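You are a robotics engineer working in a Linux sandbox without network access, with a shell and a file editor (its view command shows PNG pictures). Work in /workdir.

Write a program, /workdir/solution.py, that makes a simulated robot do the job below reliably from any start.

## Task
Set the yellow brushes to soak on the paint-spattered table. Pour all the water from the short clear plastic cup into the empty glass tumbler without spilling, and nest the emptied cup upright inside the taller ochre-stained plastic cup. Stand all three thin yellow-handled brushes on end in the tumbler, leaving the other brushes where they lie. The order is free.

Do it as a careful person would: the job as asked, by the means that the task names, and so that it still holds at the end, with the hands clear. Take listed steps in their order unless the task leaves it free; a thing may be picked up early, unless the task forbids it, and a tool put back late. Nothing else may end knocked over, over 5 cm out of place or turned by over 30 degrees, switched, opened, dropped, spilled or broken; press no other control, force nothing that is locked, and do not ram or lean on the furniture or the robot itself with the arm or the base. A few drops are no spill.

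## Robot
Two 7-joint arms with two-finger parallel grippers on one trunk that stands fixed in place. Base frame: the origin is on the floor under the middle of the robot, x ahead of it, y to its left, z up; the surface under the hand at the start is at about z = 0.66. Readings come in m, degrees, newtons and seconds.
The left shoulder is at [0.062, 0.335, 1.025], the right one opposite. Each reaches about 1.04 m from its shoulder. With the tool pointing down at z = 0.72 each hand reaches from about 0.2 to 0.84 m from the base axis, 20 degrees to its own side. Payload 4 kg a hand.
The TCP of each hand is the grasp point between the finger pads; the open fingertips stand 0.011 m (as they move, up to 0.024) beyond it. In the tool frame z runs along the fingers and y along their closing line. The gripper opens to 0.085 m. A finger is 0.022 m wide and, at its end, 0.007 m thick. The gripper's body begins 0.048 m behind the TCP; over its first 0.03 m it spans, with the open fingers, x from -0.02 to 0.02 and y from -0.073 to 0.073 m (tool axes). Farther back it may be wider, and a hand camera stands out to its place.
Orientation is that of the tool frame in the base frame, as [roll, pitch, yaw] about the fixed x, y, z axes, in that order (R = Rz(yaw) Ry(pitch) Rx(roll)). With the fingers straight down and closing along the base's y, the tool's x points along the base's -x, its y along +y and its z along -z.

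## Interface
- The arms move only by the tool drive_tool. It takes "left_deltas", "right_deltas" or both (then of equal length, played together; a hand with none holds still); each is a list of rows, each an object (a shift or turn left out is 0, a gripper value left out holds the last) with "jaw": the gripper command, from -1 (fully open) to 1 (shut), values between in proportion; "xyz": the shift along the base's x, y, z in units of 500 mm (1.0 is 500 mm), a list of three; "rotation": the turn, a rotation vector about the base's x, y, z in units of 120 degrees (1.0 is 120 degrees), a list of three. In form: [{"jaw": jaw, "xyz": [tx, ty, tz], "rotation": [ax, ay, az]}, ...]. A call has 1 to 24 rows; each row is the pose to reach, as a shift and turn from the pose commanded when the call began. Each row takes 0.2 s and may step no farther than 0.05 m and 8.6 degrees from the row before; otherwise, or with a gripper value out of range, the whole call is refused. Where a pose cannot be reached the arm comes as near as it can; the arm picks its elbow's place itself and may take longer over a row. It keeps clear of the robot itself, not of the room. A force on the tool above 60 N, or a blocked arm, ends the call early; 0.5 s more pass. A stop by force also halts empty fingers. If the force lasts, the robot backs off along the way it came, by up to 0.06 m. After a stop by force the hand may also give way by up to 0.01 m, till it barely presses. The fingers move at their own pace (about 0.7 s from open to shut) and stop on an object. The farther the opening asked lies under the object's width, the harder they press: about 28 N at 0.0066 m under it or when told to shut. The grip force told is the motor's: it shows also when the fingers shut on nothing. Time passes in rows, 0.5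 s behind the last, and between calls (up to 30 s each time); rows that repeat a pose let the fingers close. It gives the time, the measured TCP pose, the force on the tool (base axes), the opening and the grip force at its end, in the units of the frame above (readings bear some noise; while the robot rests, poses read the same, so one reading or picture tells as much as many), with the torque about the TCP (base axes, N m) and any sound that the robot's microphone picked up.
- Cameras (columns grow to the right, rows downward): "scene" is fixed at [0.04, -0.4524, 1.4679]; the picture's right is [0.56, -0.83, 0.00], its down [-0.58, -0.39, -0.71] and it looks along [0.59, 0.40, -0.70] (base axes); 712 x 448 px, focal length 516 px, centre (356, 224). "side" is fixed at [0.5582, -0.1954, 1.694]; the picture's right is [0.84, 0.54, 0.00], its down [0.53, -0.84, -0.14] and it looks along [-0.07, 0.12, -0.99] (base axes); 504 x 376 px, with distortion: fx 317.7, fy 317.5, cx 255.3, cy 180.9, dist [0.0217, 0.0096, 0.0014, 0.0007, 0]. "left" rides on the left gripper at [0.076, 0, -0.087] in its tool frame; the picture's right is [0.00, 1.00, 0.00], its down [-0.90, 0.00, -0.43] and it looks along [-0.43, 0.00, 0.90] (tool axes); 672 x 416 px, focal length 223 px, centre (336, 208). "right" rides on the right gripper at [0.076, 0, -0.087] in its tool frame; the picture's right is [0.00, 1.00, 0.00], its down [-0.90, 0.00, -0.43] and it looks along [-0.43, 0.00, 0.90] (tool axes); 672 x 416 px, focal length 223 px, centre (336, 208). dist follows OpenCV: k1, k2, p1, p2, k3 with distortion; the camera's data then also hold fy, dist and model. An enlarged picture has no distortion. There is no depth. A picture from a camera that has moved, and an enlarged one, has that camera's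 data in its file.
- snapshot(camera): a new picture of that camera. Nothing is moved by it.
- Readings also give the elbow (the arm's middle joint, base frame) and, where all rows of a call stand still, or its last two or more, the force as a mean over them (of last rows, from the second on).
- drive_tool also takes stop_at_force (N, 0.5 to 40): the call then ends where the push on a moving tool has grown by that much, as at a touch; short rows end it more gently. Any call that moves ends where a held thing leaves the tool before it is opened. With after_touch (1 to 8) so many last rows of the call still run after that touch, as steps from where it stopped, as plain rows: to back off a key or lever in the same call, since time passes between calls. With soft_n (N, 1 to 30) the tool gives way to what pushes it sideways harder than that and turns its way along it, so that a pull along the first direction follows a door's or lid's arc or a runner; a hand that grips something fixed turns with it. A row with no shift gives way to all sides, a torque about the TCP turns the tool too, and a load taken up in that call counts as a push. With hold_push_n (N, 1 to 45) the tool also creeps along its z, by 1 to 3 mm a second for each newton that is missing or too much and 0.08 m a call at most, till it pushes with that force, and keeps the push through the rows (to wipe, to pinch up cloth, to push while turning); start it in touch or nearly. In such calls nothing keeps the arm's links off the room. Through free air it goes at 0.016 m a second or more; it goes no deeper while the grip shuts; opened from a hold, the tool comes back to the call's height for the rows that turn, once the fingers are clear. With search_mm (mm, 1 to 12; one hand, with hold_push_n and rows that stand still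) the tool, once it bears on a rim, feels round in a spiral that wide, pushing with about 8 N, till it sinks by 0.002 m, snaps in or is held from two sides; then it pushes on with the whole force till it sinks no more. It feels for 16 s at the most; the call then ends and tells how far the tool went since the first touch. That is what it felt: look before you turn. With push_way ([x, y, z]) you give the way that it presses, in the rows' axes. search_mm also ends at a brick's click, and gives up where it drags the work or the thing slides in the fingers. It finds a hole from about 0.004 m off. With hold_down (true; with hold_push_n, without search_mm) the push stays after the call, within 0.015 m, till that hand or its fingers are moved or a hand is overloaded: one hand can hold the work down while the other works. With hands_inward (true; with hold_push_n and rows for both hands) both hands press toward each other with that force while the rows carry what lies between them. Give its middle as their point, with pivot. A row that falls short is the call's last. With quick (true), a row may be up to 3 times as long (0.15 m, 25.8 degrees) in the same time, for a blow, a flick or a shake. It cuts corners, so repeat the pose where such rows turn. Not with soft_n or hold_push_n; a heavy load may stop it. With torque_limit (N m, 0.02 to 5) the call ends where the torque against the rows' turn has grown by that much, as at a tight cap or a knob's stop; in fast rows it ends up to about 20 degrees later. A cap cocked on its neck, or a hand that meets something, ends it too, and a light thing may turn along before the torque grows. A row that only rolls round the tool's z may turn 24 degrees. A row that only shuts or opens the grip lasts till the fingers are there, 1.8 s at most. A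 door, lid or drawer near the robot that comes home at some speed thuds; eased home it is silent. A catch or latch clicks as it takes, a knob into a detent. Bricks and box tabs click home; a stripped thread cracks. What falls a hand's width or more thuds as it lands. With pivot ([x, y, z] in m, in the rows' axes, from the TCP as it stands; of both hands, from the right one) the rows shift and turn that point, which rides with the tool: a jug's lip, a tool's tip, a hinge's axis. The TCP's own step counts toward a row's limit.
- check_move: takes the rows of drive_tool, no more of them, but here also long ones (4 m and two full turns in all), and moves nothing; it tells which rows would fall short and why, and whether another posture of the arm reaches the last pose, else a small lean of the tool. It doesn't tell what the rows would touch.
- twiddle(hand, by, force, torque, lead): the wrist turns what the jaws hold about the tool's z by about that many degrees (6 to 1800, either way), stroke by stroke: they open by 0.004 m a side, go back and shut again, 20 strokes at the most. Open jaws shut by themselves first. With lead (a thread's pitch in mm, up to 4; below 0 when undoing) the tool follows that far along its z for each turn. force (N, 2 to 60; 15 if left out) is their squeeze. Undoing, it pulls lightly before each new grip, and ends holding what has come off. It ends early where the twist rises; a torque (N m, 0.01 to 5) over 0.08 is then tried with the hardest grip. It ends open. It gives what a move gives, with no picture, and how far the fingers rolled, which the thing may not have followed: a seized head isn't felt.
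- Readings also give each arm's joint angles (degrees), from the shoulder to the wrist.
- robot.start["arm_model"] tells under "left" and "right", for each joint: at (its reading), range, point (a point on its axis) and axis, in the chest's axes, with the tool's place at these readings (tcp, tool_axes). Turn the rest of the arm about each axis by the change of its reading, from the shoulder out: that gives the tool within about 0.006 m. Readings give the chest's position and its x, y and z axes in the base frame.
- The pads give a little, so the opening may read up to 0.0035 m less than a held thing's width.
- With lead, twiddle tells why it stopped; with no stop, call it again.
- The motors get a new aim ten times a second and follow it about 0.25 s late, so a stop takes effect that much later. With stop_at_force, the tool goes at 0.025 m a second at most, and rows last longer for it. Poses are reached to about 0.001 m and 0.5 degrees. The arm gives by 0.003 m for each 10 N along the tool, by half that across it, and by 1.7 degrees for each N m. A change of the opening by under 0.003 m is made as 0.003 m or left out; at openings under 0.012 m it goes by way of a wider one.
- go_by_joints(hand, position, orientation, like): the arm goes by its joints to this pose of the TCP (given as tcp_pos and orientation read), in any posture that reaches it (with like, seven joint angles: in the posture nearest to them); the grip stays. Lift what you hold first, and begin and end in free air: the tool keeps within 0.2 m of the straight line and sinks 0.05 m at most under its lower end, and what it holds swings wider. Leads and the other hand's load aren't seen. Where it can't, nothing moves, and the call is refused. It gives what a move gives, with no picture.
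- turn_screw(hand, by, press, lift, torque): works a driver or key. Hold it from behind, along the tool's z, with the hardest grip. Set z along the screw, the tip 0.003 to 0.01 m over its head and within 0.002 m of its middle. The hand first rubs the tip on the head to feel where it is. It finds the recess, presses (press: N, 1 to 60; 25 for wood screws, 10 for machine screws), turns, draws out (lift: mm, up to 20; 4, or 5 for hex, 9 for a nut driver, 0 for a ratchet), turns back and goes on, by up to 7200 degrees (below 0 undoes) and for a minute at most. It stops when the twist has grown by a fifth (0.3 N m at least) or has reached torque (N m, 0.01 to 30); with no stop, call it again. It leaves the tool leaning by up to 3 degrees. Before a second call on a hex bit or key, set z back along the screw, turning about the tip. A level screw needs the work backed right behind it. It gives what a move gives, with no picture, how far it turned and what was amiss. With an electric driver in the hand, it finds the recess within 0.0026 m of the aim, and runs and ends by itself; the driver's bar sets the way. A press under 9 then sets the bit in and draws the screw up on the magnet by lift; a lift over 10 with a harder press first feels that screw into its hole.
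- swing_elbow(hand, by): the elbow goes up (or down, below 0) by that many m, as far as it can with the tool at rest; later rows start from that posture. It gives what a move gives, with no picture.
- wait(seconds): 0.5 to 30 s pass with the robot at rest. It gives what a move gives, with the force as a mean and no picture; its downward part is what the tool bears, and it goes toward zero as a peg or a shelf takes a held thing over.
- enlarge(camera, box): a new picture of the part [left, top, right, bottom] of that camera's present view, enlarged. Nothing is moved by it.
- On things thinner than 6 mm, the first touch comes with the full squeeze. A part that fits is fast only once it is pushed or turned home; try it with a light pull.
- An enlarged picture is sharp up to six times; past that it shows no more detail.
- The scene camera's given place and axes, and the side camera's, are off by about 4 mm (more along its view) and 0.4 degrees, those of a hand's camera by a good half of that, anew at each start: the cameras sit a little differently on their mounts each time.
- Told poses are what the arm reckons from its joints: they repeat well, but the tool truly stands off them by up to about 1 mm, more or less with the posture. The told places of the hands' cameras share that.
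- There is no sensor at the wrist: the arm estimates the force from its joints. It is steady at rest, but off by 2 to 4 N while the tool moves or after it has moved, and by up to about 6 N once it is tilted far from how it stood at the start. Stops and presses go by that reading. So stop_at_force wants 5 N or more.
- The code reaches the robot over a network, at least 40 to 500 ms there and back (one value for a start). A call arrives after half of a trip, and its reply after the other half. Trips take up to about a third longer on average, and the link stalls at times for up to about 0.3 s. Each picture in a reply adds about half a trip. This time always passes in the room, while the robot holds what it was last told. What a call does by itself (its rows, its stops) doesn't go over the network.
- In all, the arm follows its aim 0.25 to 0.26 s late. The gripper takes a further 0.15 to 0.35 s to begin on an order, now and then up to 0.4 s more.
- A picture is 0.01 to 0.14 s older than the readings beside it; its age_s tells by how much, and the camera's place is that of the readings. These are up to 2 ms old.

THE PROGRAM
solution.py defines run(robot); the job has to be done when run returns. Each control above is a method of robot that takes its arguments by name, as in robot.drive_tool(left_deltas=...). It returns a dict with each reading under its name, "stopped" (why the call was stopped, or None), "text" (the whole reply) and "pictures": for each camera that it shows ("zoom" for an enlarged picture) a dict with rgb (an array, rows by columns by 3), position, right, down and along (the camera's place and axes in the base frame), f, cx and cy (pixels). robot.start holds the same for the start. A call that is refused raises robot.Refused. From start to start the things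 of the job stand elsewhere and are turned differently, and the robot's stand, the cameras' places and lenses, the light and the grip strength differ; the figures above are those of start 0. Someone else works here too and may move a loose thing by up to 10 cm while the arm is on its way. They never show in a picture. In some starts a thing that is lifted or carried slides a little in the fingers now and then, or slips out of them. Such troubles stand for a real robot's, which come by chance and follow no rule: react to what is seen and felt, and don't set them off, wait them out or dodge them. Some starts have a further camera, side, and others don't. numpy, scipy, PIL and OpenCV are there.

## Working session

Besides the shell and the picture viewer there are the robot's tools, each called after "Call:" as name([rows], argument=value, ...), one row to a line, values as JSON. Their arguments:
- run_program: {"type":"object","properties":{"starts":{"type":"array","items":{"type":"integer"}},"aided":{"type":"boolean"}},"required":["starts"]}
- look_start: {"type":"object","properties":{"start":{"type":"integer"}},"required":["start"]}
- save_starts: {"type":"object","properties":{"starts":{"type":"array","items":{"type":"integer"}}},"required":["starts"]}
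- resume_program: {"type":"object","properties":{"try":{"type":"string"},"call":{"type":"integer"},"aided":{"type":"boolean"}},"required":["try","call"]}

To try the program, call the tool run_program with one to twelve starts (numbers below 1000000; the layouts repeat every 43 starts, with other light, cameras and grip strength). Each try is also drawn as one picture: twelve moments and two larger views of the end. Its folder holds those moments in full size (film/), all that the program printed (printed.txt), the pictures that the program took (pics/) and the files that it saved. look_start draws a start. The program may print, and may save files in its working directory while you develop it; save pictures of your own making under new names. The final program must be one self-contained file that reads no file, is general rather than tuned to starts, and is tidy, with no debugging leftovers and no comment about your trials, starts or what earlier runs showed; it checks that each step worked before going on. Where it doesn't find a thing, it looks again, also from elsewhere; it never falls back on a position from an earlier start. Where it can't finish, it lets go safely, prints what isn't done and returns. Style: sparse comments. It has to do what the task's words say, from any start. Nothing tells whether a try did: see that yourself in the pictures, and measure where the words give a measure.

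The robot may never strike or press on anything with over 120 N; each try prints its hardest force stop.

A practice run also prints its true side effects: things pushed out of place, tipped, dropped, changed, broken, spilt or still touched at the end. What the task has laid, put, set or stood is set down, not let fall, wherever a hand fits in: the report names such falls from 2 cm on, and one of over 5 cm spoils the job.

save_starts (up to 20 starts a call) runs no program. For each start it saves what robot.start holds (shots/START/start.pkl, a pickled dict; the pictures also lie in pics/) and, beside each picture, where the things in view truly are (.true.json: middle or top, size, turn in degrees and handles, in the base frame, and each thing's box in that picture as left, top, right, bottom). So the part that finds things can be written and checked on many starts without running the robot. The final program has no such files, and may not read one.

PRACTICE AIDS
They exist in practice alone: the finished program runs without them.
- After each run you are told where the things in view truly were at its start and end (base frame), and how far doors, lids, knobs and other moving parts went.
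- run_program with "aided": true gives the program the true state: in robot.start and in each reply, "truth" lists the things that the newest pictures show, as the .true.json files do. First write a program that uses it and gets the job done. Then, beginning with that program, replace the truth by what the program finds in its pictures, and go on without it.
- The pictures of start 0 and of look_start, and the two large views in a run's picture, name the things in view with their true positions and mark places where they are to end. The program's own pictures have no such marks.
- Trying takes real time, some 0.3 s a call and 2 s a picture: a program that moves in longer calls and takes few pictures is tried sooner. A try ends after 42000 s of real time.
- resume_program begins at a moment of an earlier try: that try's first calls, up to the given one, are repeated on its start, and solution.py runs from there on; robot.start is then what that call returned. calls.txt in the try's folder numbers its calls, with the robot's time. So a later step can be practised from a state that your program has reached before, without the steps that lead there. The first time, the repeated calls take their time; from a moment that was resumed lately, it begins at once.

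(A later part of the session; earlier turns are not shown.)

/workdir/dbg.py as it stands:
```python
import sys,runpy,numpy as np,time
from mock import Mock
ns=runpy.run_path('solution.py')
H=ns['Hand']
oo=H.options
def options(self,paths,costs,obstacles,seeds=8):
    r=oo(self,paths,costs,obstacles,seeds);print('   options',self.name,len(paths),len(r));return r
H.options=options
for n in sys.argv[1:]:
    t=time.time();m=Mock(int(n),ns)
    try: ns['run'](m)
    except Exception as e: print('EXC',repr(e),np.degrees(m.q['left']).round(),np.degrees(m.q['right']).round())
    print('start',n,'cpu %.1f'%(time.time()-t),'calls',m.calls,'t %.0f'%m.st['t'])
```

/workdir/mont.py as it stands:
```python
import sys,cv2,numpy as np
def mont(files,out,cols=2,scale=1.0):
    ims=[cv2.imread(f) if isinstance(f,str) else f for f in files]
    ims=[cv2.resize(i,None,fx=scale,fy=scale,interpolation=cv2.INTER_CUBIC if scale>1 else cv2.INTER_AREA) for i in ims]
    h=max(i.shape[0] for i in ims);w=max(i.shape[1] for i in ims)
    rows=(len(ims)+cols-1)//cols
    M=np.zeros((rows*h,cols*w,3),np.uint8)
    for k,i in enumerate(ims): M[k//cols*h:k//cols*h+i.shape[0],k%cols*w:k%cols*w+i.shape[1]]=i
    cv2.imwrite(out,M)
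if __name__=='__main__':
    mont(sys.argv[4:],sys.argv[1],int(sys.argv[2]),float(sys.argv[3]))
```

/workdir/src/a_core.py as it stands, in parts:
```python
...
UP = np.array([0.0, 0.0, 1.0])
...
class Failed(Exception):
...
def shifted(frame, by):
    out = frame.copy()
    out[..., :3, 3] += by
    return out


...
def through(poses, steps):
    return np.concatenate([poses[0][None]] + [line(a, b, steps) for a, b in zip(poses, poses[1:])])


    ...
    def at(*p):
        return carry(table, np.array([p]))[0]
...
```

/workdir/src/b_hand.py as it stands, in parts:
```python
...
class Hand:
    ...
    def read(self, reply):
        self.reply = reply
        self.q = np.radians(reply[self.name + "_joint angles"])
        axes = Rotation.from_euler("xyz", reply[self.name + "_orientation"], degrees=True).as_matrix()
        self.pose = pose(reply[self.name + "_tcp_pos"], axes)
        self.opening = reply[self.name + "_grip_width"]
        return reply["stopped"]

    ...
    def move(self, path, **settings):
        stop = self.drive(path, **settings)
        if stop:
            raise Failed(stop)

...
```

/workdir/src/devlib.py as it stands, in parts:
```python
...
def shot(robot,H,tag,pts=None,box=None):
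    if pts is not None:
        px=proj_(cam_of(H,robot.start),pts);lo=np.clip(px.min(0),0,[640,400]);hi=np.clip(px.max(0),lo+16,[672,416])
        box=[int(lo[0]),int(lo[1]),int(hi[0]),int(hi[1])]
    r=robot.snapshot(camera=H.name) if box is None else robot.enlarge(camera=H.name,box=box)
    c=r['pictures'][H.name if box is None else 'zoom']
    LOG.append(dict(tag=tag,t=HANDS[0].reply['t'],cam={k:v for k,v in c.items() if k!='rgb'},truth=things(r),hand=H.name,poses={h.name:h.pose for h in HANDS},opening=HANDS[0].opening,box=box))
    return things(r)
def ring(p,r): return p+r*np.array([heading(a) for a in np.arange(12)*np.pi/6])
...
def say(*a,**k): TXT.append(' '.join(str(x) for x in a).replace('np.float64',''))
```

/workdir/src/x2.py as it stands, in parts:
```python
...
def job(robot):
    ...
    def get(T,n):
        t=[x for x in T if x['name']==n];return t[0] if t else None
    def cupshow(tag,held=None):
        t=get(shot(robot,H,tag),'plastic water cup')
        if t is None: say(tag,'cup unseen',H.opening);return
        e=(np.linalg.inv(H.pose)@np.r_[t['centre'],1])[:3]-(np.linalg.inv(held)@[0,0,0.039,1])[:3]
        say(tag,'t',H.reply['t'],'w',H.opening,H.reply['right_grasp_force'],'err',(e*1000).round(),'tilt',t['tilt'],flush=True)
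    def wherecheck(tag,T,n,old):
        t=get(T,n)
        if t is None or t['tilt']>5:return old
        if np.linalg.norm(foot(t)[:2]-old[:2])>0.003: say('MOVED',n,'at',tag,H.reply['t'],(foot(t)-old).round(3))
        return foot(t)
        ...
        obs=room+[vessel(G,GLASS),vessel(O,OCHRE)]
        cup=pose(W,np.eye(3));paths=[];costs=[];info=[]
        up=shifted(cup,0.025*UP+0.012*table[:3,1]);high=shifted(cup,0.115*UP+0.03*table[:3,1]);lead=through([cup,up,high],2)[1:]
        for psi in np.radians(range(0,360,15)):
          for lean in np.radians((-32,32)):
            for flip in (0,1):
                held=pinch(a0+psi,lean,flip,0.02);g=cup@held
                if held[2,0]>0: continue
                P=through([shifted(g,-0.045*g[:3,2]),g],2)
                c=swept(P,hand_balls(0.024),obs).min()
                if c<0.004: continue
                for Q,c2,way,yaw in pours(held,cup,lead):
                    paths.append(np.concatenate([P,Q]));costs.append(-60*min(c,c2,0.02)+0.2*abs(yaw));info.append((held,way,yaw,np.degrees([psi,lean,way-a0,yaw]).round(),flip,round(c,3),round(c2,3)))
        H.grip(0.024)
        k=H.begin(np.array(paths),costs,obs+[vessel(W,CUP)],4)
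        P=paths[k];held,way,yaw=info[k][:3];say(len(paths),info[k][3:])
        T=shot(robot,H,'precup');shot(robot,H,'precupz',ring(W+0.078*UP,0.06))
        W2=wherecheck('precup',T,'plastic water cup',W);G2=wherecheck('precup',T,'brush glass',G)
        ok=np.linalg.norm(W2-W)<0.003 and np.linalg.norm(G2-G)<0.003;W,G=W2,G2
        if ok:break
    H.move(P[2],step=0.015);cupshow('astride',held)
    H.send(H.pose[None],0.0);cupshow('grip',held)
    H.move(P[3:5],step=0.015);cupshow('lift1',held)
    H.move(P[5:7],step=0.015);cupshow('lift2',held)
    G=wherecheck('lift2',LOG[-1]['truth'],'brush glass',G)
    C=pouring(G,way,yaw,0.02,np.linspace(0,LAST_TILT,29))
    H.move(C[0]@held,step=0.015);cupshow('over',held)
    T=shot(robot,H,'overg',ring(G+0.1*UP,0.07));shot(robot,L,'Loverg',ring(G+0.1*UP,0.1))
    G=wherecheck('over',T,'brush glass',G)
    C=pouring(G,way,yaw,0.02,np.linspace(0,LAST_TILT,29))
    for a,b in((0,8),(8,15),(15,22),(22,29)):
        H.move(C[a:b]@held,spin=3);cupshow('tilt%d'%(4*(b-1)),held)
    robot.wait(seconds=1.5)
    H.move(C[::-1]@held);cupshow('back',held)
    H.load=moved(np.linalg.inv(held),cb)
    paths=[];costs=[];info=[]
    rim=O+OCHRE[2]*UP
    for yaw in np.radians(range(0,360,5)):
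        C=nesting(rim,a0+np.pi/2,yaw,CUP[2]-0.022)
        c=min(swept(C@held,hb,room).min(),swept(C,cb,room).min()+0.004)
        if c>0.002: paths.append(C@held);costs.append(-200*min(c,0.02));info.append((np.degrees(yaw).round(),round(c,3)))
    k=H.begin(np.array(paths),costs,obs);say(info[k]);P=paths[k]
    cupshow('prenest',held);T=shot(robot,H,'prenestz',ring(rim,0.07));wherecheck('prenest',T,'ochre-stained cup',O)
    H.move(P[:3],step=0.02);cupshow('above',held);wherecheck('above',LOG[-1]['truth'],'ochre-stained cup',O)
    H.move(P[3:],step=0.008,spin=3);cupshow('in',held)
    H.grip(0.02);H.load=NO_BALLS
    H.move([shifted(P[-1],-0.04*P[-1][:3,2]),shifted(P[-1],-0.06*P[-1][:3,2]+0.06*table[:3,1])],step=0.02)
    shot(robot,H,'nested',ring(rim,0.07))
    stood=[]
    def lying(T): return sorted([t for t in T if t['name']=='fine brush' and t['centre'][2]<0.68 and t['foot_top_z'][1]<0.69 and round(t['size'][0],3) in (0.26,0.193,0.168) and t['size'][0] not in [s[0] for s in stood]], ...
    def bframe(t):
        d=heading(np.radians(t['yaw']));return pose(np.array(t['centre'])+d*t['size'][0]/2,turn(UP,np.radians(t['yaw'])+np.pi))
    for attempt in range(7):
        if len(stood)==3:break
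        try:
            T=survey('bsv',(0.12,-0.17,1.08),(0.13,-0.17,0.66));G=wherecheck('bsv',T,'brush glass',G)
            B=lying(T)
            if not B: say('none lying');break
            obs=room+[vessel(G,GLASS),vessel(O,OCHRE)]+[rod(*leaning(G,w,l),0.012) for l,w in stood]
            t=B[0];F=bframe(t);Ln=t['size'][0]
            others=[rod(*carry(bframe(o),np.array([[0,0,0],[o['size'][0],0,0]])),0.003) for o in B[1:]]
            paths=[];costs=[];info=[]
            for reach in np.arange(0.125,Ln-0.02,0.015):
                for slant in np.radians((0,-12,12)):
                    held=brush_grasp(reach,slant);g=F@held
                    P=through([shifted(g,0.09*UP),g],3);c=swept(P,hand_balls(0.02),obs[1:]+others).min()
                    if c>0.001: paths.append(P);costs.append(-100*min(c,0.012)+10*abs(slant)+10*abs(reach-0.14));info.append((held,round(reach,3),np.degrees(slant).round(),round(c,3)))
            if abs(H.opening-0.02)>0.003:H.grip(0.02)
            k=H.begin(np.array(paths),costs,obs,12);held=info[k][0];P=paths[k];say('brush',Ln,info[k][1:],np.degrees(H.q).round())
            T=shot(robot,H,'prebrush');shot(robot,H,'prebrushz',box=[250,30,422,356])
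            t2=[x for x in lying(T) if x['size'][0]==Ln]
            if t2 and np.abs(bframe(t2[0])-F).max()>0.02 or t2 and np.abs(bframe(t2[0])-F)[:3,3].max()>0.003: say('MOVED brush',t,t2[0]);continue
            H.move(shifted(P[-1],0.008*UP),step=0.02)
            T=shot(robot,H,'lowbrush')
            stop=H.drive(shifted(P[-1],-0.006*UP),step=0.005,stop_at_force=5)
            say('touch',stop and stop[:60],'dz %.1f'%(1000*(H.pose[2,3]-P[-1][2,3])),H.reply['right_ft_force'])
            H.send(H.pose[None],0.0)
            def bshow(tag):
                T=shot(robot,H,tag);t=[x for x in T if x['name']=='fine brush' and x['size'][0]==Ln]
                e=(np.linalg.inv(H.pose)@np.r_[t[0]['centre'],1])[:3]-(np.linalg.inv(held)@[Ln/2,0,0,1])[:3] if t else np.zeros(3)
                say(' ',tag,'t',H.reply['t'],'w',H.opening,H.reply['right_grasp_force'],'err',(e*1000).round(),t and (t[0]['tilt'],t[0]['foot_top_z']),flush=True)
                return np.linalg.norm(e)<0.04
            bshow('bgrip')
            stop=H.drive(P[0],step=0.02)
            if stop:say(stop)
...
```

View /workdir/v/a.png

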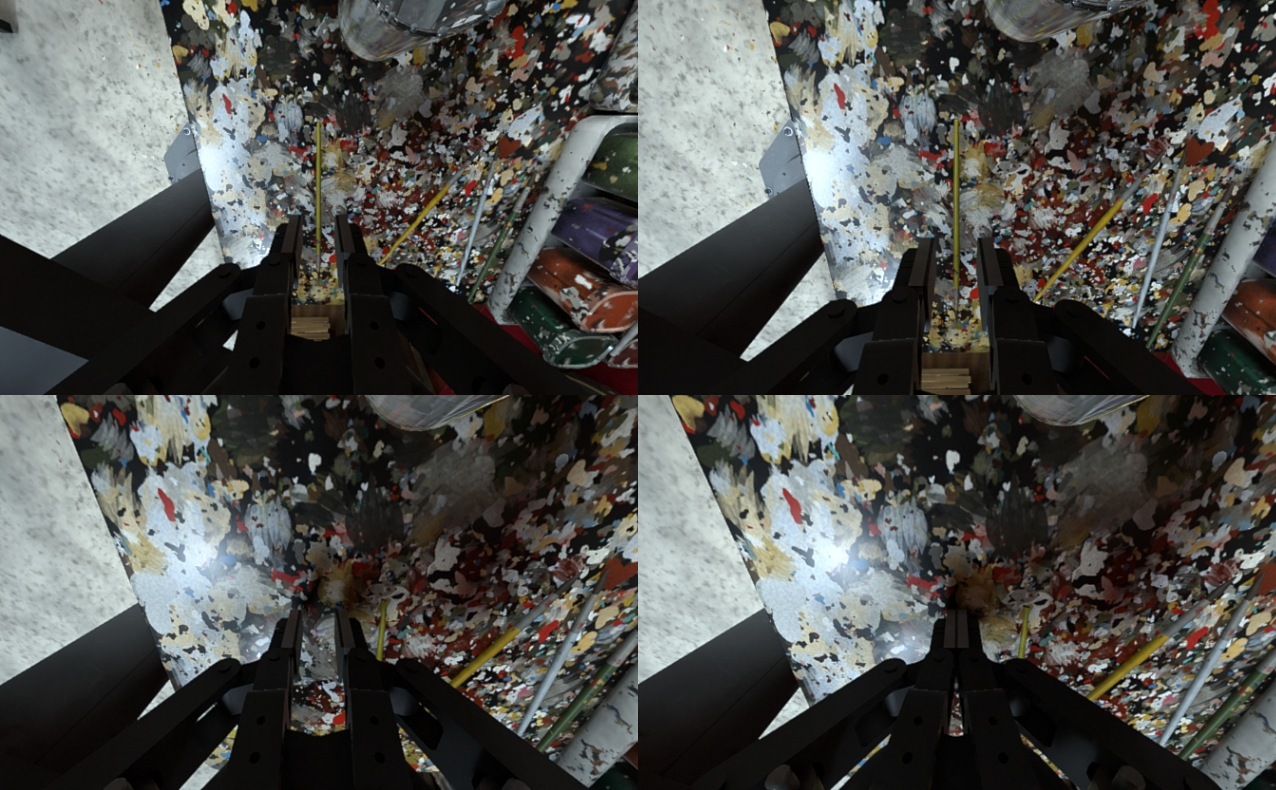

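```bash
cd /workdir && P=runs/010_start21/pics; F=($(ls $P/*.png | grep -v "/000")); python3 mont.py v/a.png 3 0.7 ${F[1]} ${F[3]} ${F[4]} ${F[6]} ${F[7]} ${F[9]} ${F[12]} ${F[13]} ${F[15]} ${F[17]} ${F[19]} ${F[21]} ${F[23]} ${F[24]} ${F[25]}
```

```text
(no output)
```

View /workdir/v/a.png

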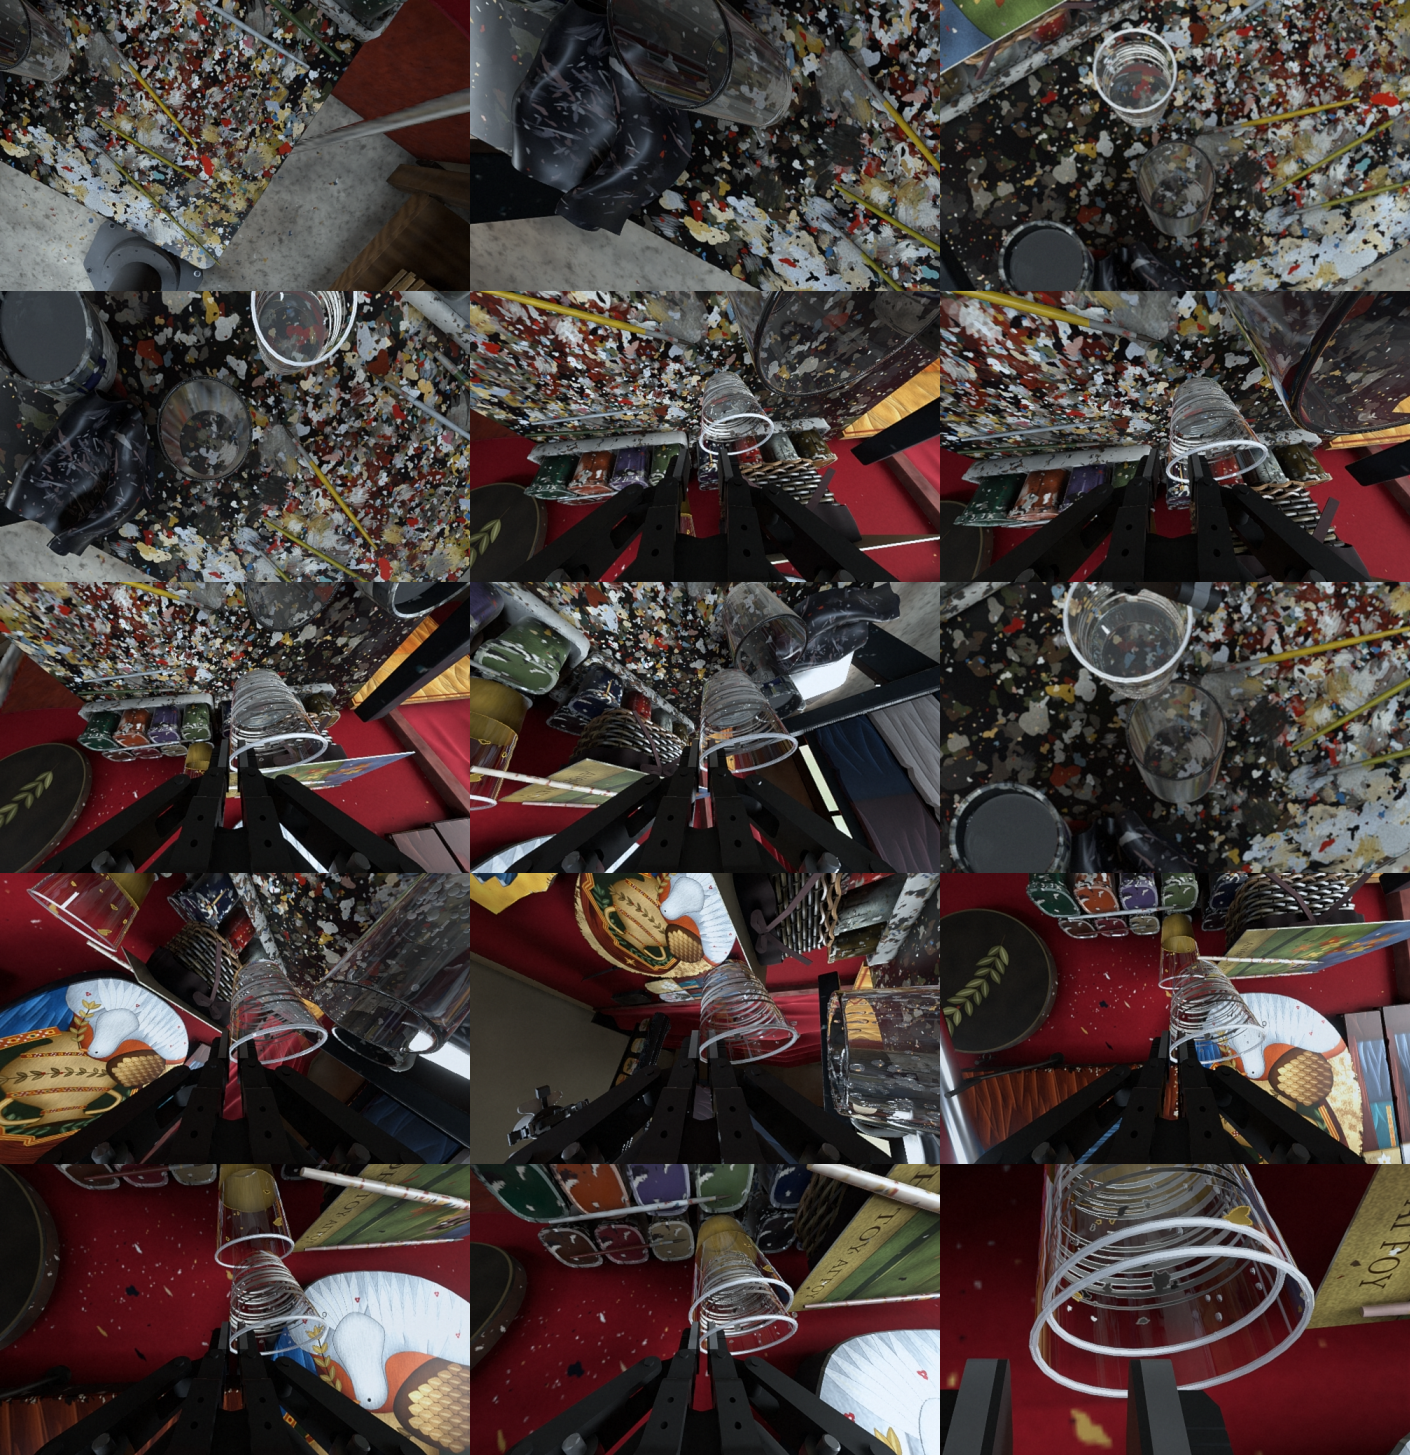

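```bash
cd /workdir && python3 - <<'E'
s=open('src/x2.py').read()
s=s.replace("P=through([shifted(g,-0.045*g[:3,2]),g],2)","P=through([shifted(g,-0.066*g[:3,2]),g],2)")
s=s.replace("""        T=shot(robot,H,'precup');shot(robot,H,'precupz',ring(W+0.078*UP,0.06))
        W2=wherecheck('precup',T,'plastic water cup',W);G2=wherecheck('precup',T,'brush glass',G)
        ok=np.linalg.norm(W2-W)<0.003 and np.linalg.norm(G2-G)<0.003;W,G=W2,G2
        if ok:break
    H.move(P[2],step=0.015);cupshow('astride',held)
""","""        for tag,p in (('precup',None),('nearcup',P[1]),('astride',P[2])):
            if p is not None:H.move(p,step=0.015)
            T=shot(robot,H,tag,box=[200,60,472,300])+shot(robot,L,'L'+tag,ring(at(0.31,-0.18,0.75),0.15))
            W2=wherecheck(tag,T,'plastic water cup',W);G2=wherecheck(tag,T,'brush glass',G)
            ok=np.linalg.norm(W2-W)<0.003 and np.linalg.norm(G2-G)<0.003;W,G=W2,G2
            if not ok:break
        if ok:break
        H.move(P[0])
""")
s=s.replace("t=get(shot(robot,H,tag),'plastic water cup')","t=get(shot(robot,H,tag,box=[190,70,482,300]),'plastic water cup')")
s=s.replace("T=shot(robot,H,'overg',ring(G+0.1*UP,0.07));shot(robot,L,'Loverg',ring(G+0.1*UP,0.1))","T=shot(robot,H,'overg')+shot(robot,L,'Loverg',ring(G+0.1*UP,0.13))")
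s=s.replace("H.move(C[a:b]@held,spin=3);cupshow('tilt%d'%(4*(b-1)),held)","H.move(C[a:b]@held,spin=3);cupshow('tilt%d'%(4*(b-1)),held)\n        if b in(8,29):wherecheck('tilt',shot(robot,L,'Ltilt',ring(G+0.1*UP,0.13)),'brush glass',G)")
s=s.replace("T=shot(robot,H,'prenestz',ring(rim,0.07))","T=shot(robot,L,'Lprenest',ring(rim,0.12))")
s=s.replace("    shot(robot,H,'nested',ring(rim,0.07))","    shot(robot,H,'nested',ring(rim,0.07));shot(robot,L,'Lnested',ring(rim,0.09))")
s=s.replace("T=shot(robot,H,'prebrush');shot(robot,H,'prebrushz',box=[250,30,422,356])","T=shot(robot,H,'prebrush')")
s=s.replace("""            T=shot(robot,H,'lowbrush')
""","""            T=shot(robot,H,'lowbrush')
            t2=[x for x in lying(T) if x['size'][0]==Ln]
            if not t2 or np.abs(bframe(t2[0])-F)[:3,3].max()>0.003: say('MOVED low');H.move(P[0]);continue
""")
s=s.replace("            B=lying(T)\n","            B=lying(T);shot(robot,H,'bsva',np.array([at(x,y,0.66) for x in(-0.02,0.3) for y in(0.02,-0.3)]))\n")
open('src/x2.py','w').write(s)
E
./mk.sh a_core.py b_hand.py c_plan.py devlib.py x2.py && python3 dbg.py 2 3 4 5 6 7 8 9 10 11 12 28 2>&1 | grep -i "exc\|^start\|fail\|Error"
```

```text
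start 2 cpu 7.8 calls 146 t 110
start 3 cpu 7.8 calls 149 t 114
start 4 cpu 7.1 calls 147 t 111
start 5 cpu 13.2 calls 151 t 116
start 6 cpu 8.2 calls 150 t 116
start 7 cpu 9.2 calls 148 t 115
start 8 cpu 7.0 calls 147 t 110
start 9 cpu 9.5 calls 149 t 114
start 10 cpu 12.7 calls 146 t 109
start 11 cpu 10.9 calls 148 t 113
start 12 cpu 7.7 calls 151 t 117
start 28 cpu 7.2 calls 141 t 102
```

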